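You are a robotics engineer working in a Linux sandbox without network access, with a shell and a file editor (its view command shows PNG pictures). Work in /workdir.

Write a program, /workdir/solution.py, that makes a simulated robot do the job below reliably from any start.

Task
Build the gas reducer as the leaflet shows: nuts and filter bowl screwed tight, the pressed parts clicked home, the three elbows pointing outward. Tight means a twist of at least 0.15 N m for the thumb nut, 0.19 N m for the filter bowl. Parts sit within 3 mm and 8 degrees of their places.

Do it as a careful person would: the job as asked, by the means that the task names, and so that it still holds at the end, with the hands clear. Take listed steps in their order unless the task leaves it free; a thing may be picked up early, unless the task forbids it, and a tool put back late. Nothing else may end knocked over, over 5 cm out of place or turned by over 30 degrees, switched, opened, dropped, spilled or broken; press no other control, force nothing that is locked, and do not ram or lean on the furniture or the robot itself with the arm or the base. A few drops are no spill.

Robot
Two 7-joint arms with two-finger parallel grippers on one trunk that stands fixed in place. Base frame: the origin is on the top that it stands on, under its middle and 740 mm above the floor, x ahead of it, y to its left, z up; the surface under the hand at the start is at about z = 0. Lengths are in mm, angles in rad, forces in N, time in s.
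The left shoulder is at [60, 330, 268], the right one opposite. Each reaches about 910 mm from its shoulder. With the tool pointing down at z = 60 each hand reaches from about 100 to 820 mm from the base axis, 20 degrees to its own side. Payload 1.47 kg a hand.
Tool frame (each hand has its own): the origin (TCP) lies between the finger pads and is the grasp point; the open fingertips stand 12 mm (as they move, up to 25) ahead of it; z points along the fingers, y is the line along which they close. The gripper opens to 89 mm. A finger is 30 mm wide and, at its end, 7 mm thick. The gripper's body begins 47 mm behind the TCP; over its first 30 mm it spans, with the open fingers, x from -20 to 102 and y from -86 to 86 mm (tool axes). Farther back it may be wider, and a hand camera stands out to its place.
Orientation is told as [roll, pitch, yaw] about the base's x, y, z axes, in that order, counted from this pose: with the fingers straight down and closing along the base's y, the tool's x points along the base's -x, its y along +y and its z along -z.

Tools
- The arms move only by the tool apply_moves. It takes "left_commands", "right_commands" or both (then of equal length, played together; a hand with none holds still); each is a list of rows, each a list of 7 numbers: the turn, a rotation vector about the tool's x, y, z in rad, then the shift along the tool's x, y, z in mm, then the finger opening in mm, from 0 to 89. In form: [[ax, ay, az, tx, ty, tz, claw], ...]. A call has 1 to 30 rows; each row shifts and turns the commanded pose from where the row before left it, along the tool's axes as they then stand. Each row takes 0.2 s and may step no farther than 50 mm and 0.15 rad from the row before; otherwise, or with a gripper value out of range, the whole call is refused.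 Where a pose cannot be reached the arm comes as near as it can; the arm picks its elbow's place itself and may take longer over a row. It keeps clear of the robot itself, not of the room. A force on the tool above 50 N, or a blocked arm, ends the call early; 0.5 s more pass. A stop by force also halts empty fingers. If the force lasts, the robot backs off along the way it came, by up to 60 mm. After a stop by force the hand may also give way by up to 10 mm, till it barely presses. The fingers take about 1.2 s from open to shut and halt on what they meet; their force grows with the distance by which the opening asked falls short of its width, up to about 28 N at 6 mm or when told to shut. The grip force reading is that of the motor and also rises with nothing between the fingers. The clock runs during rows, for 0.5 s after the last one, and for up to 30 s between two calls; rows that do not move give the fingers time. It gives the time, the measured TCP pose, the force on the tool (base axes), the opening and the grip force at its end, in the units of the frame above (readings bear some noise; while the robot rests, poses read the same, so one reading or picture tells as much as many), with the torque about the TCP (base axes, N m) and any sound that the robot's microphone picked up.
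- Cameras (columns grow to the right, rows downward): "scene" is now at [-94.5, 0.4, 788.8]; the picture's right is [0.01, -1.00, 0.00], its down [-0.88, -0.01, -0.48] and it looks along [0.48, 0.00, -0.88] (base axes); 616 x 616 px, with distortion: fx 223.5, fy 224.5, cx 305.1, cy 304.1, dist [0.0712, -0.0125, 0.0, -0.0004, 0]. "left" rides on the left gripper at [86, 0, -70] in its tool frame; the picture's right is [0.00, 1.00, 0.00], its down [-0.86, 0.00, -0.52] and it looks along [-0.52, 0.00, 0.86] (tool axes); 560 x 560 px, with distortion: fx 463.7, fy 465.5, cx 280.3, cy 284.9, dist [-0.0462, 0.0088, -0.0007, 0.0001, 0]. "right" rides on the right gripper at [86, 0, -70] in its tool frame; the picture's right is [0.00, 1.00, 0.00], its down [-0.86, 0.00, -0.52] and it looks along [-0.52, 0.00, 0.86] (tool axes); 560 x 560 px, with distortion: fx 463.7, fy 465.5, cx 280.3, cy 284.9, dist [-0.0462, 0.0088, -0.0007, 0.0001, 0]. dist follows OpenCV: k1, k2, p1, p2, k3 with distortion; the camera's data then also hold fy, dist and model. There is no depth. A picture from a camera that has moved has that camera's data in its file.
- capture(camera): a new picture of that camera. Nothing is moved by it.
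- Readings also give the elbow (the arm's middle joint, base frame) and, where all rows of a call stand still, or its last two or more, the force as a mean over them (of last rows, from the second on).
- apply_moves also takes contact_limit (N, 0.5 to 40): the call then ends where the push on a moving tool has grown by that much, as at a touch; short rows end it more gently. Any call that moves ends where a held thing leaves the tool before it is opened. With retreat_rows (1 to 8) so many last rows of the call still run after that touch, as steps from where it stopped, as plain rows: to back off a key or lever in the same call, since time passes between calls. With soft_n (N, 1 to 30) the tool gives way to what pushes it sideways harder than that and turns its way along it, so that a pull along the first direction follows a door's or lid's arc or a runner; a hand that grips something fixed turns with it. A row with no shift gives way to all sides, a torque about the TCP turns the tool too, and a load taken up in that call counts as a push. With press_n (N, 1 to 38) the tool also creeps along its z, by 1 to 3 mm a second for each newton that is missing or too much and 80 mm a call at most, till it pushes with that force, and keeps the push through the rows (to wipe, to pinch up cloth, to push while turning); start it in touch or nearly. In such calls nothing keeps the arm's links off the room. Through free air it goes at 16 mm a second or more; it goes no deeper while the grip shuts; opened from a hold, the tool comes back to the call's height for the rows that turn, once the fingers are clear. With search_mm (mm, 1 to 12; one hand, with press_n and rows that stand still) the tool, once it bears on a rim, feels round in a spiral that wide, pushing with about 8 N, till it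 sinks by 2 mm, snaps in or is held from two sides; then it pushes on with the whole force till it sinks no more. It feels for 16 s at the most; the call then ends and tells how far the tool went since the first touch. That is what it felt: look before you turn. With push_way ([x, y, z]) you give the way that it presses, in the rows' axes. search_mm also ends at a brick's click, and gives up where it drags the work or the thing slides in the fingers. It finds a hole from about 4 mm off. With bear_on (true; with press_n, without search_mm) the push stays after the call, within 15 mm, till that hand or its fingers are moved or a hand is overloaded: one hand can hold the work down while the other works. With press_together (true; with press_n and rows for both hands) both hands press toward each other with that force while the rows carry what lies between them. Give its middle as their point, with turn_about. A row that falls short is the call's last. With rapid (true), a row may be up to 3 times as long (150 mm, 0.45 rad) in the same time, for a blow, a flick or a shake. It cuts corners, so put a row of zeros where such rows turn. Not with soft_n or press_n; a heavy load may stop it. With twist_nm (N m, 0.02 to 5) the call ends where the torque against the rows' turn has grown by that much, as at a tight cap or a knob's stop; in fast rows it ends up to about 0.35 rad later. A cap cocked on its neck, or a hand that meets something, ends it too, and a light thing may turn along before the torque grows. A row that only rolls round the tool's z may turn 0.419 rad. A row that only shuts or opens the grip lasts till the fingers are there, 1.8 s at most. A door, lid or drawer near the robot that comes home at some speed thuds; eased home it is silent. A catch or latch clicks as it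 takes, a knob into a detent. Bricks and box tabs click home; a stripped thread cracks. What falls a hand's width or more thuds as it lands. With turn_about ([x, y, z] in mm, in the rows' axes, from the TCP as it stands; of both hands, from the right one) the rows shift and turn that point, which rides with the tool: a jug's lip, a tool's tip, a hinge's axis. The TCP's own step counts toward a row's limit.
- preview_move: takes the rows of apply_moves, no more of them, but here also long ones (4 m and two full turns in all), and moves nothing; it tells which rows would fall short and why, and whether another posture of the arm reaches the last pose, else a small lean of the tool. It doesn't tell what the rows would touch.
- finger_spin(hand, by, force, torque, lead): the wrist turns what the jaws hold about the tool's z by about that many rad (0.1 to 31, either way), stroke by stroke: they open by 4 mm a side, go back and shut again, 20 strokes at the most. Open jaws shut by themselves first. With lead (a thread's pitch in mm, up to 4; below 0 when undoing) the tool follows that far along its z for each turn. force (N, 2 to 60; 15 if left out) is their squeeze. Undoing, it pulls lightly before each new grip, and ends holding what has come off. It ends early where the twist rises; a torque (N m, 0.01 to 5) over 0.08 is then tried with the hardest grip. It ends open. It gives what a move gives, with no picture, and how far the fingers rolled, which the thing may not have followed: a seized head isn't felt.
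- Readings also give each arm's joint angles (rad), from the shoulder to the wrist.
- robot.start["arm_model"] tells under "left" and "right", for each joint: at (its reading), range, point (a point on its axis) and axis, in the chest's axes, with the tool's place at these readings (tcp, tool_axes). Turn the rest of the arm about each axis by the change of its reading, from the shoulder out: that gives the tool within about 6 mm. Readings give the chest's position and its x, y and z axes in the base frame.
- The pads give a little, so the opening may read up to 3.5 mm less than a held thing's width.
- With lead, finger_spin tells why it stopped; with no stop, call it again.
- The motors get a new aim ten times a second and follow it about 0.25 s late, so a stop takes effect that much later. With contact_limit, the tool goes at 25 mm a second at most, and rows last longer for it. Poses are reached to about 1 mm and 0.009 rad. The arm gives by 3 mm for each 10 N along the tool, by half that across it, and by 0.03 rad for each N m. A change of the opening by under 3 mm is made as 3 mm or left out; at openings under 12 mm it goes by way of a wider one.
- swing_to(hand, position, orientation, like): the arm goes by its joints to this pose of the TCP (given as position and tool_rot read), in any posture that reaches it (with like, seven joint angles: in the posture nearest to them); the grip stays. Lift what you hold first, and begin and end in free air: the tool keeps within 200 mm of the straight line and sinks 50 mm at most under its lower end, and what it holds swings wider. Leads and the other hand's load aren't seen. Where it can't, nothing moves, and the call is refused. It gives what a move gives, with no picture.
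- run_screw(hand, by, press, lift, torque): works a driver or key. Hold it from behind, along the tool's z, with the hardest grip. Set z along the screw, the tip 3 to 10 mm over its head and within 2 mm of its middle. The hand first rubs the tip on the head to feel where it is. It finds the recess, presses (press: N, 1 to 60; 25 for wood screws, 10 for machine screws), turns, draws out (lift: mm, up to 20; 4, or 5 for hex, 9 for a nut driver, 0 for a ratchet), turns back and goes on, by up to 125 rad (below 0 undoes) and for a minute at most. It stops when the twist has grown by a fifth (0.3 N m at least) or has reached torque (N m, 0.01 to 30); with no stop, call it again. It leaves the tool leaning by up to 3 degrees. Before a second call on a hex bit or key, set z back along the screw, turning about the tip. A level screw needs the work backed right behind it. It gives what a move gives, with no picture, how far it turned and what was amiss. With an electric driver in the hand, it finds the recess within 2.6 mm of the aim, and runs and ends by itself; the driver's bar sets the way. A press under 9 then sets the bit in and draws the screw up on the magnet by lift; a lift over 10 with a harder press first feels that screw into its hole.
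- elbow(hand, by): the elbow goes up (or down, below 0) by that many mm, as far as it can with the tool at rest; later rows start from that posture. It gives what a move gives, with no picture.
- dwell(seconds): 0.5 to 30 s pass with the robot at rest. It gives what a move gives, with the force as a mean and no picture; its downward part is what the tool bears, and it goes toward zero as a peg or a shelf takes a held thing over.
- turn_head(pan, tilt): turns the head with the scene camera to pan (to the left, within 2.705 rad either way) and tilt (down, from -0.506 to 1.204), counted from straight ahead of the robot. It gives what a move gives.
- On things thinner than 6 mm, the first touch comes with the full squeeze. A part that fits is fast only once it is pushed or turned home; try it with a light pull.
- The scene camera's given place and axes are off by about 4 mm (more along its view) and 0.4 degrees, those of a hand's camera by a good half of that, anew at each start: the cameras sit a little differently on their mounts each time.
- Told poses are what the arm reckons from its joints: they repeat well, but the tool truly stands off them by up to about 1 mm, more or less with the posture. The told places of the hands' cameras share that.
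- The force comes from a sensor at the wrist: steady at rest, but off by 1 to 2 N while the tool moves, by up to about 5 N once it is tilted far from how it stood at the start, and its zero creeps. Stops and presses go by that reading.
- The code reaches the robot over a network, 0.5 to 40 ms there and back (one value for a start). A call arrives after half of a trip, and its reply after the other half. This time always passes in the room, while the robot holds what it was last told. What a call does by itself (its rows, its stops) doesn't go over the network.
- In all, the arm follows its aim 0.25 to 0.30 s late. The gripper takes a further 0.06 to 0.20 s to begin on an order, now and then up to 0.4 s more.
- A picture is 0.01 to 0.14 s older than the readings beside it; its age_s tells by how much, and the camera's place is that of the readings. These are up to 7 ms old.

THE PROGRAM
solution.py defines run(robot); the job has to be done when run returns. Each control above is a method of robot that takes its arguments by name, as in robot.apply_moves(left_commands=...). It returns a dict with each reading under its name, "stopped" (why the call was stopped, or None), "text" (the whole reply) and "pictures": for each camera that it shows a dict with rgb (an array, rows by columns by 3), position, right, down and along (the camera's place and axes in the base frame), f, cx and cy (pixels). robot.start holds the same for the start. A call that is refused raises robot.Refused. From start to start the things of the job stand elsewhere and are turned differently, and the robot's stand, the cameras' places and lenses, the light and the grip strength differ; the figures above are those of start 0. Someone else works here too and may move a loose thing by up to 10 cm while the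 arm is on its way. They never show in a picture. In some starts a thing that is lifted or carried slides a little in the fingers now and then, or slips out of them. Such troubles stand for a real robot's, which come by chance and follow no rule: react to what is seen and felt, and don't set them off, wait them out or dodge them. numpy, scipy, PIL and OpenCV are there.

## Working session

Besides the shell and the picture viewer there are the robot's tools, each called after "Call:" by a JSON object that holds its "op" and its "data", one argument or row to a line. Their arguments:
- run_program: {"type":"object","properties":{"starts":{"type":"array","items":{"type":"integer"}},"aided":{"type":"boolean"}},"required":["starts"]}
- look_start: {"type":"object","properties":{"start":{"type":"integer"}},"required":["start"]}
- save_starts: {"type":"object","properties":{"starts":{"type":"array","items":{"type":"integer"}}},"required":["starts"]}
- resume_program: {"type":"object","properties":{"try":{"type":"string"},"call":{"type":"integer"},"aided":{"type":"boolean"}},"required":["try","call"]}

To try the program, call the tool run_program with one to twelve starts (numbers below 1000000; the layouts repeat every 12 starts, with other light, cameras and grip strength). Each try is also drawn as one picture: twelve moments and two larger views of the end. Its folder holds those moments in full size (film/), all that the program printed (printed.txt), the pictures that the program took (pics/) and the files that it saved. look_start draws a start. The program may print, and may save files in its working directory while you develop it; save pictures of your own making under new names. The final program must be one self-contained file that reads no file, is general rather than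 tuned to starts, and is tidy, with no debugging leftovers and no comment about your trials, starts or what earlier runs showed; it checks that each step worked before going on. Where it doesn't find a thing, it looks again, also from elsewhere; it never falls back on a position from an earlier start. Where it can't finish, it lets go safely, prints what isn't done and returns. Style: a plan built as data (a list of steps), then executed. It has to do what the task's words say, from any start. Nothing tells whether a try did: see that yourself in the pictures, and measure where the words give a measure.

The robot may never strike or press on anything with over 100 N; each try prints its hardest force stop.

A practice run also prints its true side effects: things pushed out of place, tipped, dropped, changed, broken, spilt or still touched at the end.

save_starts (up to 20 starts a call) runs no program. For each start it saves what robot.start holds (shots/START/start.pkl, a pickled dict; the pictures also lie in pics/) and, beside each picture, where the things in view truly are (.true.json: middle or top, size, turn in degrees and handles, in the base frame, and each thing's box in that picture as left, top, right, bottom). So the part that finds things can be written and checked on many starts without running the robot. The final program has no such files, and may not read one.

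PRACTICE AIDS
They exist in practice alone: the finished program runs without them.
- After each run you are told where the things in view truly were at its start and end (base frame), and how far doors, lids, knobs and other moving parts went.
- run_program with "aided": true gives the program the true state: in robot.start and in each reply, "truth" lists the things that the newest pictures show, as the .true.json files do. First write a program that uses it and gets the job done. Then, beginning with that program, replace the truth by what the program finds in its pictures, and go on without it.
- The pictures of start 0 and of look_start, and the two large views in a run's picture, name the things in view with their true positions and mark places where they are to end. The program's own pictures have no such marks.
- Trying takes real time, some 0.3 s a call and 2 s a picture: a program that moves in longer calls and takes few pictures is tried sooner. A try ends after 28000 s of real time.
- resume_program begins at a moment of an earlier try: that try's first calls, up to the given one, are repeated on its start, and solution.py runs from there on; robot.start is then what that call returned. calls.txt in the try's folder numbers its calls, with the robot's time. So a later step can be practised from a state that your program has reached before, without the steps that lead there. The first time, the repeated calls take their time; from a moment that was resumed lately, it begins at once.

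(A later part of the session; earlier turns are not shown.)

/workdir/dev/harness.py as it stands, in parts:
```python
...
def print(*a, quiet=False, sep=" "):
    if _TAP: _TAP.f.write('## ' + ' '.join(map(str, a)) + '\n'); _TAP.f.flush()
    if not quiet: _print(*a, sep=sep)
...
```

```bash
cd /workdir && cat dev/harness.py; sed -n 2015,2384p solution.py
```

```text
# ================= development harness (not part of the final program)
import pickle as _pk, time as _tm, sys as _sys
np.set_printoptions(precision=2, suppress=True, linewidth=170)
class _Tap:
    def __init__(s, robot):
        s._r = robot; s.start = robot.start; s.Refused = robot.Refused; s.n = 0; s.shots = []; s.f = open('log.txt', 'w'); s.truth = {}; s.t0=_tm.time(); s.wait=0
    def __getattr__(s, name):
        fn = getattr(s._r, name)
        def call(**kw):
            short = {k: (v if not k.endswith('commands') else (len(v), np.round(np.sum(v, 0)[:6], 2).tolist(), v[-1][6])) for k, v in kw.items()}
            t=_tm.time()
            try: r = fn(**kw)
            except s.Refused as e:
                s.f.write(f'REFUSED {name} {short} {e}\n'); raise
            finally: s.wait+=_tm.time()-t
            s.n += 1
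            h = kw.get('hand') or next((k[:-9] for k in kw if k.endswith('_commands')), None)
            extra = [l for l in r['text'].split('\n') if not l.startswith(('left_', 'right_', 'time', 'chest', 'head', 'left joints', 'right joints'))]
            st = ''
            if h and h + '_position' in r:
                st = ' '.join(str(r[h + '_' + k]).replace(' ', '') for k in ('position', 'tool_rot', 'wrist_force', 'moment', 'grip_width', 'grip_force')) + ' q' + str(np.round(r[h + '_joint angles'], 1).tolist()).replace(' ', '')
            if name == 'capture': st = f'#{len(s.shots)}'; extra = []; s.shots.append(dict(n=s.n, cam=kw['camera'], truth=r.get('truth')))
            s.f.write(f"{s.n} t{r.get('time')} {name} {str(short).replace(' ','').replace('_commands','')} -> {st} {' | '.join(extra)}\n"); s.f.flush()
            return r
        return call
_TAP = None
_look = Arm.look
def _look2(self):
    v = _look(self); v.index = len(_TAP.shots) - 1; v.truth = _TAP.shots[-1]['truth']
    _TAP.shots[-1].update(tool=(self.pose.p, self.pose.R), opening=self.width, q=self.q, mount=(self.mount.error.p, self.mount.error.R), by=_sys._getframe(1).f_code.co_name)
    return v
Arm.look = _look2
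_prepare = Job.prepare
def _prepare2(self):
    _prepare(self); P = lambda p: (p.p, p.R)
    _pk.dump(dict(start={k: v for k, v in self.robot.start.items() if k != 'pictures'}, outline=self.outline, fixtures={n: P(self.fixtures[s]) for n, s in (('BODY', BODY), ('BLOCK', BLOCK), ('LEAFLET', LEAFLET)) if s in self.fixtures},
                  loose=[(p.kind.name, P(p.pose), p.whole) for p in self.loose]), open('state.pkl', 'wb'))
Job.prepare = _prepare2
_print = print
def print(*a, quiet=False, sep=" "):
    if _TAP: _TAP.f.write('## ' + ' '.join(map(str, a)) + '\n'); _TAP.f.flush()
    if not quiet: _print(*a, sep=sep)
def dbg(*a): print(*a, quiet=True)
_inner = run
def run(robot):
    global _TAP
    _TAP = _Tap(robot)
    try: _inner(_TAP)
    finally:
        _pk.dump(_TAP.shots, open('shots.pkl', 'wb')); print(f'real {_tm.time()-_TAP.t0:.0f}s, in calls {_TAP.wait:.0f}s, pictures {len(_TAP.shots)}')

    def bring(self, arm, goal, rise):
        """Carries the held part to rise above the goal and sees how it sits in the fingers there."""
        tool = goal @ arm.load.pose.inv
        path = arm.route(tool.raised(rise), self.things(), [tool])
        if not path:
            self.park(arm)
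            self.use(arm)
            path = arm.load and arm.route(tool.raised(rise), self.things(), [tool])
        if not path:
            raise Trouble("the part could not be brought to its place")
        self.carry(arm, path)
        view = arm.look()
        arm.load.pose = arm.pose.inv @ seen_in_hand(arm.load.kind, arm.pose @ arm.load.pose, view)
        return view

    def let_go(self, arm):
        """Opens the fingers and lifts them off; returns where the part was left."""
        part, things = Part(arm.load.kind, arm.pose @ arm.load.pose), self.things()
        slack = next((s for s in SLACKS if room_to_open(arm.pose, arm.width, s, things) > 2), SLACKS[-1])
        arm.grip(arm.width + slack)
        arm.load = None
        rows = arm.rows([arm.aim.raised(up) for up in (5, 12, 24, 38, 52)]) + arm.still(1)
        arm.claw = min(89.0, arm.claw + 20)
        arm.send(rows + arm.still(3))
        return part

    def free_spots(self, part):
        """Places on the table with room round them, the roomiest in both arms' reach first."""
        things, spots = self.things(without=part), []
        for x, y in itertools.product(range(165, 481, 35), range(-450, 451, 35)):
            spot = vec(x, y + self.body.p[1], 0)
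            room = clearance(np.array([(*spot[:2], 8, 0)]), things, 130)
            reach = [norm(spot - arm.chain.foot) for arm in self.arms]
            if room > part.kind.shape.radius + 22 and cv2.pointPolygonTest(self.outline, tuple(spot[:2]), True) > 90:
                spots.append((min(abs(r - 450) for r in reach) / 3 + max(0, max(reach) - 680) / 3 - room, spot))
        chosen = []
        for _, spot in sorted(spots, key=first):
            if all(norm(spot - other) > 90 for other in chosen + self.blocked):
                chosen.append(spot)
        return chosen[:6]

    def set_down(self, arm, goal):
        """A part that touches early at a second place too hangs lower than was thought, and is let go there."""
        self.bring(arm, goal, TRAVEL_HEIGHT + 3)
        tool = goal @ arm.load.pose.inv
        arm.line(Pose((*tool.p[:2], arm.aim.p[2]), tool.R))
        if arm.line(tool.raised(4), contact_limit=5)["stopped"]:
            self.blocked.append(goal.p)
            if len(self.blocked) < 2:
                raise Trouble("something is in the way on the table")
            arm.rise(6, rest=2)
        arm.feel(tool.raised(-5))
        if arm.load:
            part = self.let_go(arm)
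            self.loose.append(Part(part.kind, part.pose, {part.kind: 1.0}))
        else:
            self.withdraw(arm)

    def put_aside(self, arm):
        """Lays what the hand holds on the table, the way up that comes easiest."""
        load, things, options = arm.load, self.things(), []
        for rank, spot in enumerate(self.free_spots(load)):
            for rest, spin, yaw in itertools.product(load.kind.rests, yaws(load.kind.folds or 24), yaws(8)):
                goal = load.kind.shape.resting(turn(EZ * yaw) @ rest @ turn(EZ * spin), spot)
                tool = goal @ load.pose.inv
                lean = angle_between(tool.axis, -EZ)
                if lean < 1.2 and abs(tool.R[2, 1]) < 0.3 and (not spin or abs(rest[2, 2]) < 0.99):
                    change, extra = eased(load.kind.shape, goal, tool, arm.width)
                    price = self.effort(arm, tool) + lean + rank / 2 + 2 * (not load.kind.usual(rest))
                    options.append((price + min(extra, 20) / 3 + 3 * abs(tool.R[2, 1]), change @ goal, change @ tool))
        for _, goal, tool in sorted(options, key=first)[:60]:
            if (room_to_open(tool, arm.width, SLACKS[-1], things) > 0 and arm.chain.reaches(tool, things)
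                    and arm.route(tool.raised(TRAVEL_HEIGHT + 3), things, [tool], tries=2)):
                return self.set_down(arm, goal)
        raise Trouble(f"there is no place to put the {load.kind.name} down")

    def layings(self, part, rests, aims):
        """Priced poses on free spots with the part on one of these rests, from which it can go on to aims(pose)."""
        kind, things, goals = part.kind, self.things(without=part), []
        for (rank, spot), rest in itertools.product(enumerate(self.free_spots(part)), rests):
            plain = abs(rest[2, 2]) > 0.95 and not kind.folds
            for yaw in yaws(1 if plain else 8):
                goal = kind.shape.resting(turn(EZ * yaw) @ rest, spot)
                onward = aims and next(self.options(Part(kind, goal), *aims(goal), things), None)
                if (onward or not aims) and norm(spot - part.middle) + 60 * norm(goal.axis - part.pose.axis) > 50:
                    price = rank / 3 + (onward[0].price + onward[0].effort if onward else 0)
                    goals.append([(price, goal.turned(EZ * spin, spot)) for spin in yaws(12 if plain else 1)])
        return sum(sorted(goals, key=lambda alike: alike[0][0])[:16 if aims else 48], [])

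    def detour(self, part, aims):
        """A move after which the part can go to its aims(pose); else one that raises it, or lets it be raised."""
        kind, now = part.kind, part.kind.rest_like(part.pose.R)
        better = [rest for rest in kind.rests
                  if rest[2, 2] > now[2, 2] + 0.2 and (kind.usual(rest) or abs(rest[2, 2]) < 0.1)][:3]

        def raised(pose):
            turns = [turn(EZ * yaw) @ rest for rest in better for yaw in yaws(8)]
            return [(0, kind.shape.resting(R, pose.p)) for R in turns], TRAVEL_HEIGHT + 3, TILTS

        for rests, onward in (([now] + better, aims), (better, None), ([now], raised)):
            goals = self.layings(part, rests, onward)
            move = goals and self.choose(part, goals, TRAVEL_HEIGHT + 3)
            if move:
                return move
        return None

    def stand_over(self, sweeps, without, frame=Pose()):
        """Brings a hand over the start of the handiest of the sweeps; returns that arm and that sweep."""
        things, options = self.things(without), []
        for sweep in sweeps:
            tools = [frame @ tool for tool in sweep.tools]
            balls = hand_balls(round(sweep.opening))
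            hover = tools[0].raised(max(45.0, TRAVEL_HEIGHT + 3 - lowest(placed(balls, tools[0]))))
            swept = placed(balls, *tools, tools[0].raised(8), tools[0].raised(20), hover)
            room = min(clearance(swept, things, 6), lowest(swept))
            for arm in self.arms if room > 0.8 else ():
                price = sweep.price + self.effort(arm, tools[0]) + self.effort(arm, tools[-1]) + 4 / room
                price += self.staleness(arm, hover) + (arm not in self.busy) + abs(wrap(hover.yaw - arm.pose.yaw)) / 3
                options.append((price, arm, sweep, hover, tools))
        options.sort(key=first)
        for _ in range(2):
            in_reach = (option for option in options if option[1].chain.reaches(option[4][0], things))
            for _, arm, sweep, hover, tools in itertools.islice(in_reach, 24):
                if self.go(arm, hover, tools):
                    return arm, sweep
            for arm in self.busy:
                self.park(arm)
        raise Trouble(f"the {without.kind.name} cannot be reached from above")

    def nudges(self, part):
        """Sweeps of a fingertip that move a part into the open, from behind it or bearing on its top."""
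        skin, foot = part.pose(part.kind.shape.tree.data), part.pose(part.kind.shape.weight_centre) * (1, 1, 0)
        low, top, lengths = skin[:, 2].min(), skin[:, 2].max(), np.arange(0, 49, 4)
        points = np.vstack([pose(shape.tree.data) for shape, pose in self.things(without=part)])
        walls = cKDTree(points[(points[:, 2] > low + 4) & (points[:, 2] < top + 50), :2])
        around, itself, (sweeps, hands) = cKDTree(points), cKDTree(skin), fingertips()
        core, ways = 0.7 * (skin[::7] - foot)[:, None, :2], []
        for angle in yaws(24):
            track = (foot + np.outer(lengths, toward(angle)))[:, :2]
            blocked = np.maximum.accumulate((walls.query(track + core)[0] < 1).mean(0))
            ways.append((walls.query(track[blocked <= blocked[0]])[0].clip(0, 60), angle))
        for gaps, angle in sorted(ways, key=lambda way: way[0].sum())[-8:]:
            frame = flat_pose(*foot, angle)
            local = frame.inv(skin)
            starts = [(12, local[local[:, 2] > top - 1].mean(0) + 4 * EZ, True)]
            starts += [(abs(off) / 2 + (z - low) / 4, vec(local[local[:, 2] > z - 3, 0].min() - 6, off, z), False)
                       for off in (0, -4, 4) for z in (low + 6, top - 1)]
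            for price, start, bearing in starts:
                frames = [frame @ Pose(start + EX * length) for length in lengths]
                picks = roomy(hands, np.arange(len(hands)), frames[0].raised(2 * bearing), itself, 1.5)
                for count, gap in enumerate(gaps, 1):
                    picks = roomy(hands, picks, frames[count - 1], around, 0.8)[:80]
                    gain = count + 4 * np.sqrt([gap, gaps[-1]]).sum()
                    for sweep in (sweeps[i] for i in picks[:20] if count in (4, 6, 9, 13)):
                        crosswise = 5 * bearing * abs(sweep.tools[0].R[0, 1])
                        yield Sweep([there @ sweep.tools[0] for there in frames[:count]], sweep.opening,
                                    price + sweep.price + crosswise - gain, bearing)

    def nudge_clear(self, part):
        """Moves a part away from what it lies against."""
        arm, sweep = self.stand_over(self.nudges(part), part)
        seen = self.still_there(part, part.pose, arm.look(), (12, 8, 5, 3, 2))
        start = sweep.tools[0].shifted(seen(part.kind.shape.middle) - part.middle)
        shift = sweep.tools[-1].p - sweep.tools[0].p
        arm.grip(sweep.opening)
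        stopped = arm.line(start.raised(5 * sweep.bearing), step=2.5, rest=2, contact_limit=4)["stopped"]
        if not sweep.bearing and not stopped:
            arm.line(start.shifted(shift), step=2, rest=2, contact_limit=6)
            arm.line(arm.aim.shifted(unit(shift) * -3))
        elif sweep.bearing and arm.feel(start.raised(-4)):
            rows = arm.rows(straight(arm.aim, arm.aim.shifted(shift), 2))
            arm.send(arm.still(4) + rows + arm.still(2), press_n=4, push_way=(-arm.pose.R[2]).tolist())
            arm.relax()
        part.pose = part.pose.shifted((arm.pose.p - start.p) * (1, 1, 0))
        arm.rise(TRAVEL_HEIGHT, rest=2)


# ---------------------------------------------------------------- building

class Job(Hands):
    """The actions that the plan is made of."""

    def __init__(self, robot):
        super().__init__(robot)
        self.last_seen = None  # where to begin looking for the part in work
        self.astray = None  # that part, if it has just been seen to lie otherwise than it should

    @property
    def clicked(self):
        """Whether the part in work has been heard to snap home."""
        return any(arm.clicks for arm in self.arms)

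    def prepare(self):
        self.find_fixtures()
        views = [view for arm in self.arms for view in self.calibrate(arm)]
        guesses = [self.fixtures[LEAFLET].shifted((x, y, 0)) for x in (-8, 4) for y in (-12, 0, 12)]
        found = best_fit(fit(LEAFLET, guess, views, (10, 10, 0, 0, 0, 0.03), (25, 15, 8, 4, 2)) for guess in guesses)
        if found.score > 0.42 and found.shown > 400:
            self.fixtures[LEAFLET] = found.pose
        self.survey(self.body((-60, 0, 0)), 380, lambda: not any(map(self.lacking, KINDS)))
        self.laid_out = list(self.loose)

    def sight_body(self, arm, view):
        """Corrects the body's place as this camera sees it from here."""
        others = self.assembly() + ([(arm.load.kind.shape, arm.pose @ arm.load.pose)] if arm.load else [])
        found = fit(BODY, self.body, [view], (2, 2, 0.7, 0, 0, 0.01), (8, 5, 3, 2), others)
        if found.score > 0.35 and found.shown > 400:
            self.fixtures[BODY] = found.pose

    def top_near(self, step):
        """The height of the tallest thing over which the step's part comes down."""
        tops = [step.mouth]
        for shape, pose in [(BODY, Pose())] + [(done.kind.shape, pose) for done, pose in self.built.items()]:
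            points = pose(shape.balls[:, :3])
            tops += list(points[np.linalg.norm(points[:, :2] - step.place, axis=1) < step.kind.shape.radius + 8, 2])
        return max(tops)

    def aims(self, step, pose):
        """The priced poses in which a part that now lies like this may be let go, the rise over them and the tilts."""
        kind = step.kind
        if "point" in step.then:
            turns = [(abs(yaw) + bool(yaw), yaw) for yaw in np.arange(-3, 4) / 3]
        else:
            turns = [(0, yaw + (0 if kind.folds else pose.yaw)) for yaw in yaws(kind.folds or 24)]
        height = step.seat + step.proud
        if pose.axis[2] < 0.9:
            height = max(height, step.mouth - 5)
        goals = [(price, self.body @ step.at(height, yaw)) for price, yaw in turns]
        return goals, max(self.top_near(step) + 16, TRAVEL_HEIGHT) - height, (0.0,) if kind in UPRIGHT_ONLY else TILTS

    def held_at(self, arm):
        """Where the held part's underside is, in the body's frame."""
        if not arm.load:
            raise Trouble("the part left the fingers on its way in")
        return (self.body.inv @ arm.pose @ arm.load.pose).p

    def insert(self, step, move):
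        """Brings the held part over its place and feels it in."""
        arm, wanted, rest = move.arm, self.body.inv @ move.goal, step.seat + step.proud
        for _ in range(3):
            self.sight_body(arm, self.bring(arm, self.body @ wanted, move.rise))
            tool = self.body @ wanted @ arm.load.pose.inv
            if room_to_open(tool, arm.width, 0, self.things()) < -0.5:
                raise Trouble(f"the {step.kind.name} sits askew in the fingers")
            arm.line(tool.raised(move.rise - 2))
            arm.line(tool.raised(self.top_near(step) + 3 - wanted.p[2]), step=10, rest=2)
            stopped = arm.feel(tool.raised(rest - 3.5 - wanted.p[2]))
            for leeway in (step.leeway, 1.3, 1.3):
                before = self.held_at(arm)[2]
                if not stopped or before < rest + leeway or step.snug:
                    break
                arm.send(arm.still(4), press_n=6, search_mm=4, push_way=(-arm.pose.R[2]).tolist())
                if self.held_at(arm)[2] > before - 2 or arm.overloaded:
                    break
            for force in (5, 10, 15, 20, 24, 27, 30, 33, 35) if step.snug else ():
                if step.seat < self.held_at(arm)[2] < step.mouth + 1 - force / 8 and not arm.clicks:
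                    arm.push(force)
            entered = self.held_at(arm)[2] < max(rest + 1.5, rest + step.leeway, step.mouth - 3)
            arm.relax()
            if norm(self.held_at(arm)[:2] - step.place) < (5 if arm.pose.axis[2] < -0.99 else 8) and entered:
                return
            self.carry(arm, straight(arm.aim, Pose((*arm.aim.p[:2], tool.p[2] + move.rise), arm.aim.R), step=10))
        raise Trouble(f"the {step.kind.name} does not go in")

    def measure(self, step, views, yaw):
        """The fit, in the body's frame, of the part that should stand at its place with about this yaw."""
        shape, spin = step.kind.shape, 0.1 * bool(step.kind.folds)
        others = [(BODY, Pose())] + [(done.kind.shape, pose) for done, pose in self.built.items() if done is not step]

        def best(guesses, shift=0.3, tilt=0.015):
            return best_fit(fit(shape, guess, views, (shift, shift, 1.5, tilt, tilt, spin), (7, 5, 3, 2), others,
                                pivot=shape.middle * EZ) for guess in guesses)

        if spin:
            turns = yaw + np.arange(-5, 6) * 0.07
            yaw = best(flat_pose(*step.place, step.seat + step.proud / 2, angle) for angle in turns).pose.yaw
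        upright = [flat_pose(*step.place, step.seat + rise, yaw) for rise in np.arange(0, step.proud + 6, 2.5)]
        found = best(upright)
        if found.score < 0.6:
            leaning = [pose.turned(toward(way) * 0.18, pose.p) for pose in upright[::2] for way in yaws(6)]
            askew = best(upright + leaning * (len(views) > 1), 1.5, 0.08)
            found = askew if askew.score > found.score + 0.06 else found
        if step.kind in self.upset and not (spin or step.kind.reversible):
            over = best(map(step.kind.turned_over, upright), 1.5)
            found = over if over.score > found.score + 0.08 else found
        if step.bare:
            found.score -= max(view.share(step.bare, shape, found.pose, others) for view in views)
        return found

    def examine(self, arm, step):
        """Makes sure that the step's part stands in its place, looking from other sides where in doubt. One that
        was heard to snap home is left alone even where the pictures are unclear."""
        pose, view, views = self.built[step], arm.look(), []
        for turned in (None, 1.6, -3.2):
            if turned:
                top = self.body(step.at(max(pose.p[2] + 2 * step.kind.shape.half[2], step.mouth) + 2).p)
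                view = self.watch(top, 200, along=[arm.pose.yaw + turned], arms=[arm]) or view
            self.sight_body(arm, view)
            views.append(view.within(self.body))
            found = self.measure(step, views, pose.yaw)
            if found.score > PLAIN and step.admits(found.pose):
                self.built[step] = found.pose
                return
        if self.clicked:
            return
        del self.built[step]
        if found.score > PLAIN:
            self.astray = Part(step.kind, self.body @ found.pose, whole=False, view=view)
            self.loose.append(self.astray)
            raise Trouble(f"the {step.kind.name} stands askew")
        raise Trouble(f"the {step.kind.name} does not show in its place")

    def fetch(self, step):
        """Finds the step's part and takes it in a grip that suits its place, laying it differently first if need be."""
        aims = partial(self.aims, step)
        for laid in range(7):
            part, self.astray = self.astray or self.seek(step.kind, self.last_seen), None
            self.last_seen = part.middle
            for arm in self.busy:
                if arm.drift > 1.3:
                    self.park(arm)
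            move = self.choose(part, *aims(part.pose), easy=laid < 2)
            detour = None if move else self.detour(part, aims)
            move = move or detour or self.choose(part, *aims(part.pose))
            if not move:
                self.nudge_clear(part)
            elif not self.pick(part, move):
                self.astray = part
            elif detour:
                self.last_seen = move.goal.p
                self.set_down(move.arm, move.goal)
            else:
                return move
        raise Trouble(f"no grip was found for the {step.kind.name}")

    def set_in(self, step):
        move = self.fetch(step)
        for arm in self.arms:
            arm.clicks = 0
        try:
            self.insert(step, move)
            left_at = self.let_go(move.arm).pose
        except Trouble as trouble:
            if move.arm.load or norm((move.arm.pose.p - move.goal.p)[:2]) > 40:
                raise
            print(f"{step.kind.name}: {trouble} over its place")
            left_at = move.goal
            move.arm.rise(max(3.0, move.goal.p[2] + move.rise + 35 - move.arm.pose.p[2]))
            move.arm.grip(move.grasp.pinch.width + 29)
        self.built[step] = self.body.inv @ left_at
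        self.examine(move.arm, step)

    def attend(self, step, sweeps):
        """Stands over the handiest of the sweeps, given in the body's frame, and looks at the body from there."""
        arm, sweep = self.stand_over(sweeps, step, self.body)
        self.sight_body(arm, arm.look())
        arm.grip(sweep.opening)
        return arm, sweep

    def straddle(self, step, sweeps):
        """Lowers the open fingers round the step's part, to the start of the handiest of the sweeps."""
        arm, sweep = self.attend(step, sweeps)
        tool = self.body @ sweep.tools[0]
        arm.line(tool.raised(30))
        if arm.line(tool, rest=2, contact_limit=5)["stopped"]:
            raise Trouble(f"the fingers met something beside the {step.kind.name}")
        return arm, sweep

    def turnings(self, step):
```

```bash
cd /workdir && python3 - <<'E'
L=[l.split() for l in open('runs/058_start132038/calls.txt')]
t0=0;out=[]
for l in L:
    t=float(l[1]); k={'apply_moves':'m','preview_move':'p','capture':'C','finger_spin':'SPIN','swing_to':'SW'}[l[3]]
    out.append((f"[{l[0]}]" if int(l[0])%10==0 else "")+(k if k in 'pC' else f"{k if k!='m' else ''}{t-t0:.1f}")); t0=t
print(' '.join(out))
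E
ls dev/*.py
```

```text
p 6.6 1.0 p 6.6 1.0 SW1.7 C p [10]4.2 C p 3.8 C p 3.8 C p 5.6 [20]p 6.0 C p 3.7 C p 3.8 C p [30]2.3 C p 2.3 C p 4.0 C p 3.2 [40]C p 6.0 C p 3.2 p 3.1 C p [50]2.6 C p 6.6 1.6 C p 6.6 4.3 C [60]p 6.6 2.0 C p 6.6 1.6 C p 4.2 [70]C p 2.8 C p 3.4 p 3.2 C p [80]1.8 C p 2.5 C p 3.8 C p p [90]6.4 C 1.2 3.3 C 2.6 1.5 p 5.0 C [100]1.0 1.4 1.7 2.2 2.2 2.2 2.2 1.3 1.4 1.4 [110]1.4 1.4 1.3 1.4 2.8 C p 5.5 C p [120]p 6.5 C 1.1 3.3 C 3.0 1.4 p 6.6 [130]3.8 C 1.0 1.4 6.1 1.4 3.0 C p 2.6 [140]C 2.1 1.6 2.3 2.2 2.1 2.2 2.2 2.2 1.4 [150]1.4 1.4 1.3 1.6 2.0 C p 1.8 C p [160]p 4.4 C 1.1 3.1 C 2.1 1.3 p 2.7 [170]C 0.9 1.4 5.6 1.4 2.8 C p 4.2 C [180]p p 2.6 C 1.2 3.3 C 2.0 1.4 p [190]6.6 1.0 C 1.0 1.4 4.4 1.2 2.7 C p [200]3.8 C p 2.2 C p 2.1 C p 3.2 [210]C p 3.6 C p 5.4 C p 6.7 1.4 [220]C p 5.8 p p 5.4 C p 2.0 C [230]p 5.0 C p 6.4 C p 1.1 C p [240]1.1 C p 1.2 C p 6.6 2.3 SW1.8 p [250]p 6.6 0.8 C 1.1 3.2 C 2.5 1.5 p [260]3.8 C 0.9 1.4 2.5 1.5 2.8 C p 4.8 [270]p 2.4 C p p 3.0 C 1.0 2.8 C [280]1.9 1.4 p 4.2 C 1.0 1.4 4.8 1.6 2.8 [290]C p 2.2 C p p 3.2 C 1.0 3.2 [300]C 2.4 1.4 p 2.6 C 0.9 1.4 2.4 1.4 [310]2.8 C p 3.0 C p 3.2 p p 7.4 [320]1.0 C 2.3 2.6 C 2.2 2.2 p 4.2 C [330]2.6 1.4 6.6 1.8 1.6 3.0 C p 2.2 C [340]p p 2.6 C 1.3 3.2 C 2.1 1.4 p [350]2.1 C 1.0 1.4 1.5 6.5 1.6 2.8 C p [360]1.6 C 1.8 0.9 2.2 SPIN63.0 3.2 SPIN60.9 1.2 SPIN34.4 [370]2.9 SPIN34.0 2.0 C p 3.8 C p 4.5 SW2.3 [380]p p 6.6 C 1.1 3.2 C 2.1 1.4 p [390]2.0 C 1.1 1.3 1.5 6.5 1.4 2.8 C p [400]1.1 C 1.7 0.8 2.2 SPIN62.9 1.7 SPIN59.4 1.5 SPIN34.5 [410]3.6 SPIN12.8 1.9 C p 4.2 SW3.0 p 5.2 C [420]p p 1.8 C 1.0 3.2 C 2.6 1.4 p [430]2.2 C 1.0 1.3 1.6 6.9 1.6 2.8 C p [440]1.1 C 1.7 0.8 2.2 SPIN62.4 3.7 SPIN61.3 1.3 SPIN34.7 [450]3.6 SPIN12.5 2.0 C p 3.9 SW2.8 p 5.4 C [460]p p 3.2 C 1.0 3.2 C 2.0 1.4 p [470]3.6 C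 0.9 1.4 1.5 7.4 1.5 2.8 C p [480]1.1 C 1.7 0.8 2.2 SPIN62.4 4.7 SPIN62.7 4.8 SPIN16.4 [490]2.6 SPIN12.5 2.0 C p 2.2 C p p 4.2 [500]C 1.2 3.2 C 2.2 1.5 p 2.5 C 1.0 [510]1.3 2.1 6.6 1.6 2.8 C p 1.6 C 2.2 [520]1.6 2.1 2.2 2.2 2.2 2.1 2.2 2.2 1.4 1.4 [530]1.3 1.4 1.6 2.0 C p 1.9 C p 4.2 [540]p p 6.6 1.0 C 1.2 3.0 C 2.4 1.4 [550]p 2.0 C 1.0 1.4 6.6 2.0 1.4 2.7 C [560]p 1.8 C p p 2.8 C 1.0 3.3 C [570]2.5 1.4 p 2.2 C 1.0 1.4 4.0 1.3 2.8 [580]C p 4.8 p 3.2 C p p 1.3 C [590]1.2 3.1 C 2.7 1.4 p 4.3 C 0.9 3.0 [600]1.7 1.3 2.8 p 1.3 C p p 6.5 0.8 [610]C 1.1 3.2 C 2.4 1.4 p 6.5 1.4 C [620]0.9 1.4 6.6 1.8 1.6 2.8 C p 2.0 C [630]1.7 0.8 2.2 SPIN74.9 4.1 SPIN13.0 2.0 C p 4.4 [640]p 3.4 C p 2.9 p p 7.4 1.5 C [650]1.2 3.2 C 3.0 1.3 p 5.0 C 1.0 1.4 [660]6.5 1.2 1.6 3.0 C p 4.6 C 2.2 0.8 [670]2.1 1.8 2.4 1.6 3.0 C p 4.8 C 2.2 [680]1.6 2.4 C 3.0 C 2.8 C 2.8 C 2.8 [690]C 2.9 2.1 1.4 1.4 1.4 1.6 1.9 C p [700]3.0 C p p 5.8 C 1.2 3.3 C 2.6 [710]1.4 p 3.4 C 0.8 3.0 1.6 1.6 2.8 p [720]1.2 C p p 4.2 C 1.2 3.2 C 2.6 [730]1.6 p 6.6 1.5 C 1.3 1.4 2.9 1.4 2.7 [740]C p 4.7 C 2.1 0.8 2.2 1.5 2.4 1.6 [750]3.2 C p 3.6 C 2.2 1.5 2.2 C 3.0 [760]C 2.1 1.4 1.6 2.0 C p 4.8 SW3.5 p [770]4.6 C 2.3 0.8 2.2 1.6 2.3 1.9 2.7 C [780]p 4.2 C 2.2 1.6 2.2 C 3.0 C 2.8 [790]C 3.0 C 2.9 C 1.9 2.2 1.3 1.6 2.0 [800]C p 2.6 C p 4.8 C p 3.0 C [810]p 3.5 C p 3.6 C p p 3.7 C [820]1.2 3.2 C 2.8 1.4 p 6.6 0.8 C 1.3 [830]1.4 2.8 1.3 2.8 C p 3.6 C 2.0 0.7 [840]2.2 1.6 2.4 1.6 2.7 C p 4.2 C 1.9 [850]1.6 2.1 C 2.9 C 2.7 C 2.9 C 2.8 [860]C 3.1 2.2 1.4 1.4 1.5 2.0 C p 3.8
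dev/bare.py
dev/base0.py
dev/ctx.py
dev/dry.py
dev/dryrests.py
dev/drytight.py
dev/e1.py
dev/e10.py
dev/e11.py
dev/e12.py
dev/e13.py
dev/e14.py
dev/e15.py
dev/e16.py
dev/e17.py
dev/e18.py
dev/e19.py
dev/e2.py
dev/e20.py
dev/e21.py
dev/e3.py
dev/e4.py
dev/e5.py
dev/e6.py
dev/e7.py
dev/e8.py
dev/e9.py
dev/faults.py
dev/final.py
dev/fitbody.py
dev/fitparts.py
dev/flips.py
dev/harness.py
dev/holds.py
dev/holdset.py
dev/hues.py
dev/hunts.py
dev/idset.py
dev/measures.py
dev/mem.py
dev/mkstate.py
dev/mont.py
dev/overs.py
dev/pickset.py
dev/presses.py
dev/r117.py
dev/remeasure.py
dev/searches.py
dev/slips.py
dev/solution_run48.py
dev/solution_run50.py
dev/solution_run57.py
dev/studies.py
dev/sub.py
dev/testscan.py
dev/timing.py
dev/tools.py
dev/woods.py
```

```bash
cd /workdir && sed -n 780,800p runs/058_start132038/calls.txt; cat dev/e21.py; cat dev/presses.py | head -40; grep -n -B14 -A6 "passed its limit" runs/037_start94/log.txt | cut -c1-420; grep -l "passed its limit" runs/*/log.txt
```

```text
780 2131.0 s preview_move
781 2135.2 s apply_moves
782 2135.2 s capture
783 2137.4 s apply_moves
784 2139.0 s apply_moves
785 2141.2 s apply_moves
786 2141.2 s capture
787 2144.2 s apply_moves
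788 2144.2 s capture
789 2147.0 s apply_moves
790 2147.0 s capture
791 2150.0 s apply_moves
792 2150.0 s capture
793 2152.9 s apply_moves
794 2153.0 s capture
795 2154.9 s apply_moves
796 2157.1 s apply_moves
797 2158.4 s apply_moves
798 2160.0 s apply_moves
799 2162.0 s apply_moves
800 2162.0 s capture


def run(robot):
    job = Job(robot)
    job.outline = np.array([[-70.0, -600.0], [750.0, -600.0], [750.0, 600.0], [-70.0, 600.0]], np.float32)
    job.fixtures = {BODY: Pose([344.84110246341277, 0.12033318627003924, 0.08242780280427216],[[0.9999993584957813, 0.0011326994420148802, 0.0], [-0.0011326994420148811, 0.9999993584957817, 0.0], [0.0, 0.0, 1.0]]), BLOCK: flat_pose(265, -250, 0, 0), LEAFLET: flat_pose(537, -54, 0, 0.017)}
    job.arms[0].mount.error = Pose([0.7506495358323609, 0.5080395014244667, 1.4031225633449025],[[0.999989817878871, 0.0030639856915227527, 0.00331302433804369], [-0.00307615803585441, 0.9999885148061256, 0.003675256124110525], [-0.003301725355139869, -0.003685410088647919, 0.999987758106147]])
    job.arms[1].mount.error = Pose([-1.2898717619736026, -0.31220541355606285, -0.2924152242365094],[[0.9999986921858248, 0.00041959819536921845, -0.0015619103671869264], [-0.0004162862061915041, 0.999997665737298, 0.0021201947434724092], [0.0015627963511660025, -0.002119541768910519, 0.9999965325991158]])
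    job.built = {s: s.at(s.seat) for s in PLAN[:17]}
    step, arm = PLAN[17], job.arms[1]
    job.built[step] = step.at(step.seat + 1.46, -0.02)
    job.busy, arm.claw = [arm], 0.0
    attend, line, feel = job.attend, arm.line, arm.feel
    def once(obj, name, value):
        old = getattr(obj, name)
        def f(*a, **k):
            setattr(obj, name, old); return value
        setattr(obj, name, f)
    once(job, "attend", (arm, Sweep([job.body.inv @ arm.pose], 0)))
    once(arm, "line", None); once(arm, "feel", True)
    arm.unloaded = vec(-0.4, -0.9, -0.7)
    for s in PLAN[17:]:
        print(job.carry_out(s))
    job.stand_back()
import re,glob,sys,numpy as np
num=lambda s:[float(x) for x in re.findall(r'-?\d+\.?\d*',s)]
for d in sorted(sum((glob.glob(f'/workdir/runs/{int(n):03d}_*') for n in sys.argv[1:]),[])):
    L=[l for l in open(d+'/log.txt').read().split('\n') if l.startswith('##')];out=[]
    for i,l in enumerate(L):
        if l.startswith('## ====='): name=l[9:]
        if l.startswith('## measure'): last=num(l)
        if l.startswith('## top') and 'elbow' in name:
            k=next(k for k in range(i,len(L)) if L[k].startswith('## measure'));m=num(L[k]);p=num(L[k-2])
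            out.append(f"{name[0]} yaw {last[6]:.0f}>{m[6]:.0f} z {last[3]:.1f}>{m[3]:.1f} F{p[0]:.0f} top {num(l)[0]:.1f}>{p[1]:.1f}")
    print(d[-2:],' | '.join(out))
1037-681 t1859.2 apply_moves {'right':(3,[0.0,0.0,0.0,0.0,0.0,0.0],31.299999999999997)} -> [392.6,-238.8,26.0] [0.002,1.078,-1.401] [-0.1,-0.5,0.4] [0.05,0.04,0.02] 39.6 21.0 q[-0.0,0.5,-0.2,2.4,1.1,1.3,-2.9] 
1038-## width 0.3
1039-682 t1860.6 apply_moves {'right':(4,[-0.0,0.0,0.0,57.59,0.59,-30.4],31.299999999999997)} -> [393.4,-238.2,90.8] [-0.007,1.086,-1.412] [0.0,-0.2,-0.5] [0.01,0.0,-0.01] 39.6 21.4 q[-0.0,0.3,-0.3,2.4,1.0,1.4,-2.7] 
1040-683 tNone preview_move {'right':(17,[-0.23,-0.02,3.29,50.07,-58.25,183.49],31.299999999999997)} ->  every row is in reach
1041-684 t1867.3 apply_moves {'right':(30,[-0.23,-0.02,3.3,1.26,-55.03,95.66],31.299999999999997)} -> [264.4,-69.1,168.4] [0.003,-0.492,1.579] [-0.1,0.2,-0.5] [-0.02,0.0,-0.01] 39.6 21.7 q[0.1,-0.7,0.6,2.8,1.1,0.9,1.5] 
1042-685 t1868.9 apply_moves {'right':(5,[0.0,0.0,0.0,23.51,0.0,44.13],31.299999999999997)} -> [263.9,-68.9,118.8] [0.0,-0.491,1.578] [0.2,-0.3,-0.5] [0.04,0.05,0.01] 39.6 21.2 q[0.1,-0.6,0.7,2.9,1.2,0.7,1.4] 
1043-686 tNone capture {'camera':'right'} -> #136 
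1044-## hold [ 0.78  0.24 -0.22] [ 0.03 -0.01 -0.04] 0.65
1045-## hold [ 0.74  0.42 -0.37] [ 0.26 -1.4  -3.76] 0.7
1046-## body [343.88 -51.23  -0.27] -0.0053 0.76 1733
1047-687 t1869.8 apply_moves {'right':(1,[0.01,0.0,0.01,1.74,2.12,2.29],31.299999999999997)} -> [262.1,-68.7,115.9] [-0.002,-0.49,1.569] [0.1,-0.1,-0.7] [0.03,0.03,0.0] 39.6 20.4 q[0.1,-0.6,0.7,2.9,1.2,0.7,1.4] 
1048-688 t1871.2 apply_moves {'right':(4,[0.0,0.0,0.0,5.17,0.01,9.71],31.299999999999997)} -> [261.8,-68.5,104.9] [-0.002,-0.49,1.569] [-0.1,-0.2,-0.9] [0.06,0.01,-0.01] 39.6 21.5 q[0.1,-0.5,0.7,2.9,1.3,0.7,1.4] 
1049-689 t1877.7 apply_moves {'right':(30,[-0.0,0.0,0.0,17.52,0.05,31.25],31.299999999999997),'contact_limit':3} -> [261.9,-70.1,73.6] [-0.002,-0.492,1.569] [0.5,0.9,-0.2] [0.1,0.05,0.03] 39.6 21.7 q[0.1,-0.3,0.8,2.9,1.4,0.5,1.2] stopped in row 30 (right hand): the force on the tool changed by as much as was asked; the commanded pose now lies on the row's line, as far along as the tool got
1050-## touch True [ 0.13 -0.62  5.86]
1051:690 t1880.6 apply_moves {'right':(4,[0.0,0.0,0.0,0.0,0.0,0.0],31.299999999999997),'press_n':6,'search_mm':4,'push_way':[0.4723896114604721,0.001762778510406099,0.8813880800170533]} -> [261.4,-70.0,69.5] [-0.017,-0.485,1.567] [-0.1,1.1,-0.2] [-0.11,-0.43,-0.23] 39.6 26.5 q[0.1,-0.3,0.8,2.9,1.5,0.5,1.2] the right tool went since the first touch: [-1.0, -0.6, -2.8] | stops so far: 1, the hardest at 110 N | stopped 
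1052:## search [ 0.25 -0.86  1.77] ): the force on the tool passed its limit at 110 N (the readin
1053:691 t1881.2 apply_moves {'right':(4,[0.0,0.0,0.0,0.0,0.0,0.0],31.299999999999997),'press_n':6,'search_mm':4,'push_way':[0.4662083594486727,0.015038749743974983,0.8845471166570582]} -> [261.9,-69.1,68.3] [-0.01,-0.487,1.558] [2.0,7.7,-4.9] [0.43,0.31,0.18] 39.6 27.2 q[0.1,-0.3,0.8,2.9,1.5,0.5,1.2] stops so far: 2, the hardest at 110 N | stopped in row 1 (right hand): the force on the tool passed its limit at 107 
1054:## search [0.64 0.05 0.54] ): the force on the tool passed its limit at 107 N (the readin
1055:692 t1881.8 apply_moves {'right':(4,[0.0,0.0,0.0,-0.73,-0.38,2.02],31.299999999999997)} -> [261.4,-69.1,69.2] [-0.021,-0.485,1.571] [-0.7,0.9,1.6] [-0.31,-0.12,-0.1] 39.6 26.4 q[0.1,-0.3,0.8,2.9,1.5,0.5,1.2] stops so far: 3, the hardest at 111 N | stopped in row 1 (right hand): the force on the tool passed its limit at 111 N (the readings are from after the stop); the commanded pose is now the measured one
1056:693 t1882.3 apply_moves {'right':(4,[0.0,0.0,0.0,-0.61,0.11,-0.7],31.299999999999997)} -> [261.9,-69.0,67.7] [-0.007,-0.487,1.559] [0.9,5.4,-3.9] [0.14,0.23,0.12] 39.6 26.8 q[0.1,-0.3,0.8,2.9,1.5,0.5,1.2] stops so far: 4, the hardest at 111 N | stopped in row 1 (right hand): the force on the tool passed its limit at 99 N (the readings are from after the stop); the commanded pose is now the measured one
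1057:694 t1883.0 apply_moves {'right':(4,[0.0,0.0,0.0,-0.49,-0.18,1.48],31.299999999999997)} -> [261.8,-68.9,67.5] [-0.009,-0.487,1.564] [0.1,0.7,0.6] [0.04,0.02,0.01] 39.6 26.5 q[0.1,-0.3,0.8,2.9,1.5,0.5,1.2] stops so far: 5, the hardest at 111 N | stopped in row 1 (right hand): the force on the tool passed its limit at 98 N (the readings are from after the stop); the commanded pose is now the measured one
1058:695 t1883.5 apply_moves {'right':(4,[0.0,0.0,0.0,-0.41,-0.04,-0.39],31.299999999999997)} -> [262.0,-69.0,67.5] [-0.009,-0.485,1.562] [-0.3,2.3,-0.6] [0.13,0.04,0.04] 39.6 26.7 q[0.1,-0.3,0.8,2.9,1.5,0.5,1.2] stops so far: 6, the hardest at 111 N | stopped in row 1 (right hand): the force on the tool passed its limit at 92 N (the readings are from after the stop); the commanded pose is now the measured one
1059:696 t1884.1 apply_moves {'right':(4,[0.0,0.0,0.0,-0.49,0.05,0.14],31.299999999999997)} -> [261.5,-68.9,69.1] [-0.018,-0.485,1.565] [-1.7,-0.2,2.2] [-0.17,-0.16,-0.08] 39.6 26.8 q[0.1,-0.3,0.8,2.9,1.5,0.5,1.2] stops so far: 7, the hardest at 111 N | stopped in row 1 (right hand): the force on the tool passed its limit at 82 N (the readings are from after the stop); the commanded pose is now the measured one
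1060:697 t1884.7 apply_moves {'right':(4,[0.0,0.0,0.0,-0.52,0.3,-0.99],31.299999999999997)} -> [261.7,-68.9,67.5] [-0.007,-0.485,1.56] [-7.7,-3.3,10.3] [-0.01,-0.37,-0.27] 39.6 25.9 q[0.1,-0.3,0.8,2.9,1.5,0.5,1.2] stops so far: 8, the hardest at 111 N | stopped in row 1 (right hand): the force on the tool passed its limit at 91 N (the readings are from after the stop); the commanded pose is now the measured one
1061-## relaxed [ 0.28  0.22 -0.32] [-7.6 -3.1 11.2]
1062:698 t1885.6 apply_moves {'right':(3,[0.0,0.0,0.0,0.0,0.0,0.0],42.800000000000004)} -> [261.6,-69.2,67.9] [-0.016,-0.48,1.559] [-0.1,-0.9,1.9] [0.03,-0.01,-0.02] 39.6 3.1 q[0.1,-0.3,0.8,2.9,1.5,0.5,1.2] stops so far: 9, the hardest at 111 N | stopped in row 1 (right hand): the force on the tool passed its limit at 74 N (the readings are from after the stop); the commanded pose is now the measured one
1063-699 t1888.3 apply_moves {'right':(9,[0.0,0.0,0.0,-24.01,-0.74,-46.12],62.800000000000004)} -> [262.1,-68.9,119.4] [-0.007,-0.482,1.561] [0.0,-0.1,0.0] [0.04,0.01,-0.01] 62.4 0.0 q[0.2,-0.6,0.7,2.9,1.2,0.7,1.4] stops so far: 9, the hardest at 111 N
1064-700 tNone capture {'camera':'right'} -> #137 
1065-## body [343.99 -51.26  -0.86] -0.0055 0.76 1498
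1066-## measure 1 [ 0.14 -0.    2.04] [-0.08 -0.17] yaw -3.7 0.77 559
1067-701 tNone preview_move {'right':(21,[-0.31,0.32,-1.58,-5.6,-17.06,51.95],62.800000000000004)} ->  every row is in reach
1068-702 t1892.6 apply_moves {'right':(15,[-0.31,0.32,-1.51,-5.6,-17.06,6.95],62.800000000000004)} -> [272.6,-50.7,117.0] [-0.007,-0.003,3.07] [-0.1,-0.3,-0.1] [0.06,0.0,0.0] 62.4 0.2 q[0.1,-0.3,0.9,2.6,0.4,0.8,0.7] stops so far: 9, the hardest at 111 N
runs/009_start0/log.txt
runs/013_start4/log.txt
runs/021_start7/log.txt
runs/023_start35/log.txt
runs/031_start4/log.txt
runs/031_start6/log.txt
runs/035_start75/log.txt
runs/037_start94/log.txt
runs/038_start94/log.txt
runs/046_start118/log.txt
runs/047_start117/log.txt
```

```bash
cd /workdir && ls runs/058_start132038/pics | grep png | tail -30 | tr '\n' ' '; for f in 031_start4 031_start6 035_start75 038_start94 046_start118 047_start117; do echo == $f; grep -h "passed its limit" runs/$f/log.txt | grep -v '^##' | head -2 | cut -c1-520; done
cat > solution.py <<'E'
def run(robot):
    print(robot.start["text"])
    print(robot.dwell(seconds=0.5)["text"])
    raise SystemExit
E
```

```text
819_left.png 821_left.png 826_left.png 832_right.png 840_right.png 843_right.png 847_right.png 849_right.png 851_right.png 853_right.png 855_right.png 861_right.png 864_right.png 867_right.png 871_right.png 874_right.png 877_right.png 881_right.png 884_right.png 890_right.png 896_right.png 899_right.png 907_right.png 910_right.png 914_right.png 916_right.png 918_right.png 920_right.png 922_right.png 929_right.png == 031_start4
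206 t375.2 apply_moves {'left':(3,[0.0,0.0,0.0,0.0,0.0,0.0],3.6999999999999993)} -> [440.2,532.7,36.7] [-0.001,0.003,2.094] [-0.6,-0.3,1.6] [0.03,-0.02,0.02] 3.5 0.1 q[-0.1,0.2,-0.4,2.4,0.2,0.5,-1.7] stops so far: 1, the hardest at 50 N | stopped in row 3 (left hand): the force on the tool passed its limit at 50 N (the readings are from after the stop); the commanded pose is now the measured one
== 031_start6
548 t1130.8 apply_moves {'right':(4,[0.0,-0.0,0.0,-1.12,-0.25,62.34],0.0),'contact_limit':4} -> [460.9,-185.9,28.1] [-0.005,-0.005,2.749] [0.0,-0.2,0.4] [0.04,-0.01,-0.01] 0.0 0.1 q[-0.4,0.3,0.7,2.4,-0.4,0.5,1.0] stops so far: 1, the hardest at 50 N | stopped in row 4 (right hand): the force on the tool passed its limit at 50 N (the readings are from after the stop); the commanded pose is now the measured one
== 035_start75
253 t3199.2 apply_moves {'left':(4,[-0.0,0.01,-0.0,-0.1,-0.19,-64.75],29.5)} -> [342.8,190.1,102.2] [0.005,-0.009,2.36] [0.8,-0.2,0.0] [0.19,0.16,-0.09] 38.0 26.3 q[-0.3,-0.4,0.8,2.7,0.5,0.8,-0.7] stops so far: 1, the hardest at 52 N | stopped in row 4 (left hand): the force on the tool passed its limit at 52 N (the readings are from after the stop); the commanded pose is now the measured one
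289 t3269.9 apply_moves {'left':(4,[-0.0,0.0,0.0,0.27,-0.19,-64.12],29.5)} -> [345.4,187.3,88.4] [-0.005,-0.004,-2.098] [2.1,-1.0,-0.8] [0.12,0.09,-0.07] 37.2 27.9 q[-0.8,-0.7,1.3,2.7,0.9,1.0,0.8] stops so far: 2, the hardest at 60 N | stopped in row 3 (left hand): the force on the tool passed its limit at 60 N (the readings are from after the stop); the commanded pose is now the measured one
== 038_start94
1 t1705.6 apply_moves {'right':(4,[0.0,0.0,0.0,0.0,0.0,0.0],31.3),'press_n':6,'search_mm':4,'push_way':[0.534570959843639,-0.25942141360866544,0.8043223352942105]} -> [330.0,-297.1,45.9] [0.309,-0.557,-1.576] [-0.1,-0.1,-0.4] [-0.02,0.0,0.02] 31.7 0.0 q[0.2,-0.2,0.3,2.9,-1.1,0.7,-0.2] the right tool went since the first touch: [5.5, 1.2, -0.7] | stops so far: 4, the hardest at 50 N | stopped in row 4 (right hand): the force on the tool passed its limit at 50 N (the readings are from after the stop); the commanded p
stopped in row 4 (right hand): the force on the tool passed its limit at 50 N (the readings are from after the stop); the commanded pose is now the measured one
== 046_start118
1 t300.4 apply_moves {'right':(8,[0.0,0.0,0.0,0.0,0.0,0.0],0.0),'press_n':38,'push_way':[-0.253770195721611,-0.14828671450648884,0.9558303918919332]} -> [416.6,-32.2,80.4] [0.009,-0.012,-1.965] [-0.3,-0.6,0.0] [0.04,-0.01,0.0] 0.0 21.5 q[0.2,0.2,0.5,2.2,-0.2,0.7,-0.3] heard: snap | stops so far: 1, the hardest at 70 N | stopped in row 3 (right hand): the force on the tool passed its limit at 70 N (the readings are from after the stop); the commanded pose is now the measured one
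== 047_start117
92 t2271.2 apply_moves {'right':(3,[0.0,-0.0,0.0,0.39,0.02,-49.51],29.5)} -> [343.1,183.7,95.2] [-0.002,-0.026,-2.094] [-1.1,-1.4,2.2] [-0.11,-0.08,0.02] 37.6 28.1 q[0.9,0.6,0.2,1.7,-0.2,1.0,0.1] stops so far: 1, the hardest at 53 N | stopped in row 3 (right hand): the force on the tool passed its limit at 53 N (the readings are from after the stop); the commanded pose is now the measured one
198 t2499.9 apply_moves {'left':(3,[-0.0,-0.01,-0.0,0.3,-0.49,-49.88],29.5)} -> [343.9,186.8,98.3] [0.002,0.009,0.779] [-1.8,-1.5,0.4] [0.17,-0.15,-0.06] 37.6 23.2 q[0.4,-0.3,0.1,2.8,0.0,0.7,-1.9] stops so far: 2, the hardest at 53 N | stopped in row 2 (left hand): the force on the tool passed its limit at 50 N (the readings are from after the stop); the commanded pose is now the measured one
```

Call:
{"op": "resume_program", "data": {
  "try": "058_start132038",
  "call": 795,
  "aided": true
}}

```text
start 132038: the program ran to its end; ended at 2058 s after 1 calls; force stops 2, the hardest at 68 N; side effects: none; picture: runs/059_start132038/film.png
truly, at the start (base frame, mm): valve pin middle [371.0, 149.0, 7.0], turned -117.0 degrees; valve lever middle [233.0, 196.0, 4.0], turned 89.0 degrees; diaphragm middle [113.0, 215.0, 11.0], turned 148.0 degrees; main spring middle [262.0, 451.0, 15.0], turned -22.0 degrees; spring seat middle [402.0, 219.0, 7.0], turned 108.0 degrees; reducer cover middle [286.0, 334.0, 27.0], turned -92.0 degrees; filter element middle [210.0, 132.0, 13.0], turned -57.0 degrees; ring magnet middle [197.0, 32.0, 5.0], turned 129.0 degrees; thumb nut middle [127.0, 45.0, 7.0], turned 8.0 degrees; thumb nut middle [188.0, -105.0, 7.0], turned -28.0 degrees; thumb nut middle [469.0, -87.0, 7.0], turned 152.0 degrees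; thumb nut middle [106.0, -61.0, 7.0], turned 163.0 degrees; adjuster cap middle [460.0, 181.0, 7.0], turned 158.0 degrees; filter bowl middle [520.0, 277.0, 19.0], turned 161.0 degrees; water elbow middle [486.0, -331.0, 9.0], turned -69.0 degrees; water elbow middle [437.0, -148.0, 9.0], turned -151.0 degrees
truly, at the end (base frame, mm): valve pin middle [345.0, 17.0, 37.0], turned -117.0 degrees; spring seat middle [345.0, -1.0, 90.0], turned 108.0 degrees; reducer cover middle [345.0, 0.0, 86.0], turned -90.0 degrees; filter element middle [210.0, 132.0, 13.0], turned -57.0 degrees; ring magnet middle [197.0, 32.0, 5.0], turned 129.0 degrees; thumb nut middle [306.0, 39.0, 73.0], turned -8.0 degrees; thumb nut middle [306.0, -39.0, 73.0], turned -49.0 degrees; thumb nut middle [384.0, 39.0, 73.0], turned 149.0 degrees; thumb nut middle [384.0, -39.0, 73.0], turned 143.0 degrees; adjuster cap middle [460.0, 181.0, 7.0], turned 158.0 degrees; filter bowl middle [520.0, 277.0, 19.0], turned 161.0 degrees; water elbow middle [486.0, -331.0, 9.0], turned -69.0 degrees; water elbow middle [437.0, -148.0, 9.0], turned -151.0 degrees; gas elbow middle [398.0, -217.0, 8.0], turned -122.0 degrees; parts plate middle [265.0, -250.0, 7.0], turned -90.0 degrees; leaflet middle [650.0, -97.0, 133.0], turned -105.0 degrees
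time: 2057.1
left_position: [374.7, 623.4, 330.3]
left_tool_rot: [-0.005, 0.0, -2.388]
left_wrist_force: [-0.6, -2.1, -0.1]
left_mean force: [-0.63, -2.13, -0.1]
left_moment: [0.3, -0.09, 0.01]
left_grip_width: 49.5
left_grip_force: 0.1
left_joint angles: [-0.738, -0.166, -0.009, 1.927, -0.007, 1.381, 0.009]
left_elbow: [62.0, 332.9, 566.1]
right_position: [299.0, 13.3, 120.6]
right_tool_rot: [0.0, -0.007, 3.019]
right_wrist_force: [0.0, 0.1, 0.6]
right_mean force: [0.15, 0.38, 0.17]
right_moment: [-0.02, 0.0, -0.01]
right_grip_width: 0.0
right_grip_force: 22.6
right_joint angles: [-0.117, -0.016, 1.077, 2.386, 0.028, 0.766, 1.061]
right_elbow: [86.0, -286.0, 561.1]
right joints allow a turn about the tool's z of: [2.618, -4.014]
chest position: [-0.1, -0.1, 268.0]
chest axes: [[1.0, 0.0, 0.0], [0.0, 1.0, 0.0], [0.0, 0.0, 1.0]]
head pan, tilt: [0.136, 1.087]
stops so far: 3, the hardest at 68 N
time: 2058.1
left_position: [374.8, 623.3, 330.3]
left_tool_rot: [-0.005, 0.0, -2.388]
left_wrist_force: [-0.6, -2.1, -0.1]
left_mean force: [-0.63, -2.13, -0.12]
left_moment: [0.3, -0.09, 0.01]
left_grip_width: 49.5
left_grip_force: 0.2
left_joint angles: [-0.738, -0.166, -0.009, 1.927, -0.005, 1.381, 0.009]
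left_elbow: [62.0, 332.9, 566.1]
right_position: [299.1, 13.0, 120.5]
right_tool_rot: [0.0, -0.007, 3.019]
right_wrist_force: [0.1, 0.1, 0.5]
right_mean force: [0.08, 0.05, 0.54]
right_moment: [-0.03, 0.02, -0.01]
right_grip_width: 0.0
right_grip_force: 22.5
right_joint angles: [-0.117, -0.016, 1.077, 2.386, 0.03, 0.766, 1.059]
right_elbow: [85.1, -286.2, 561.1]
chest position: [-0.1, -0.1, 268.0]
chest axes: [[1.0, 0.0, 0.0], [0.0, 1.0, 0.0], [0.0, 0.0, 1.0]]
head pan, tilt: [0.136, 1.087]
stops so far: 3, the hardest at 68 N
```

```bash
cd /workdir && cp dev/solution_run57.py solution.py
```

```text
(no output)
```

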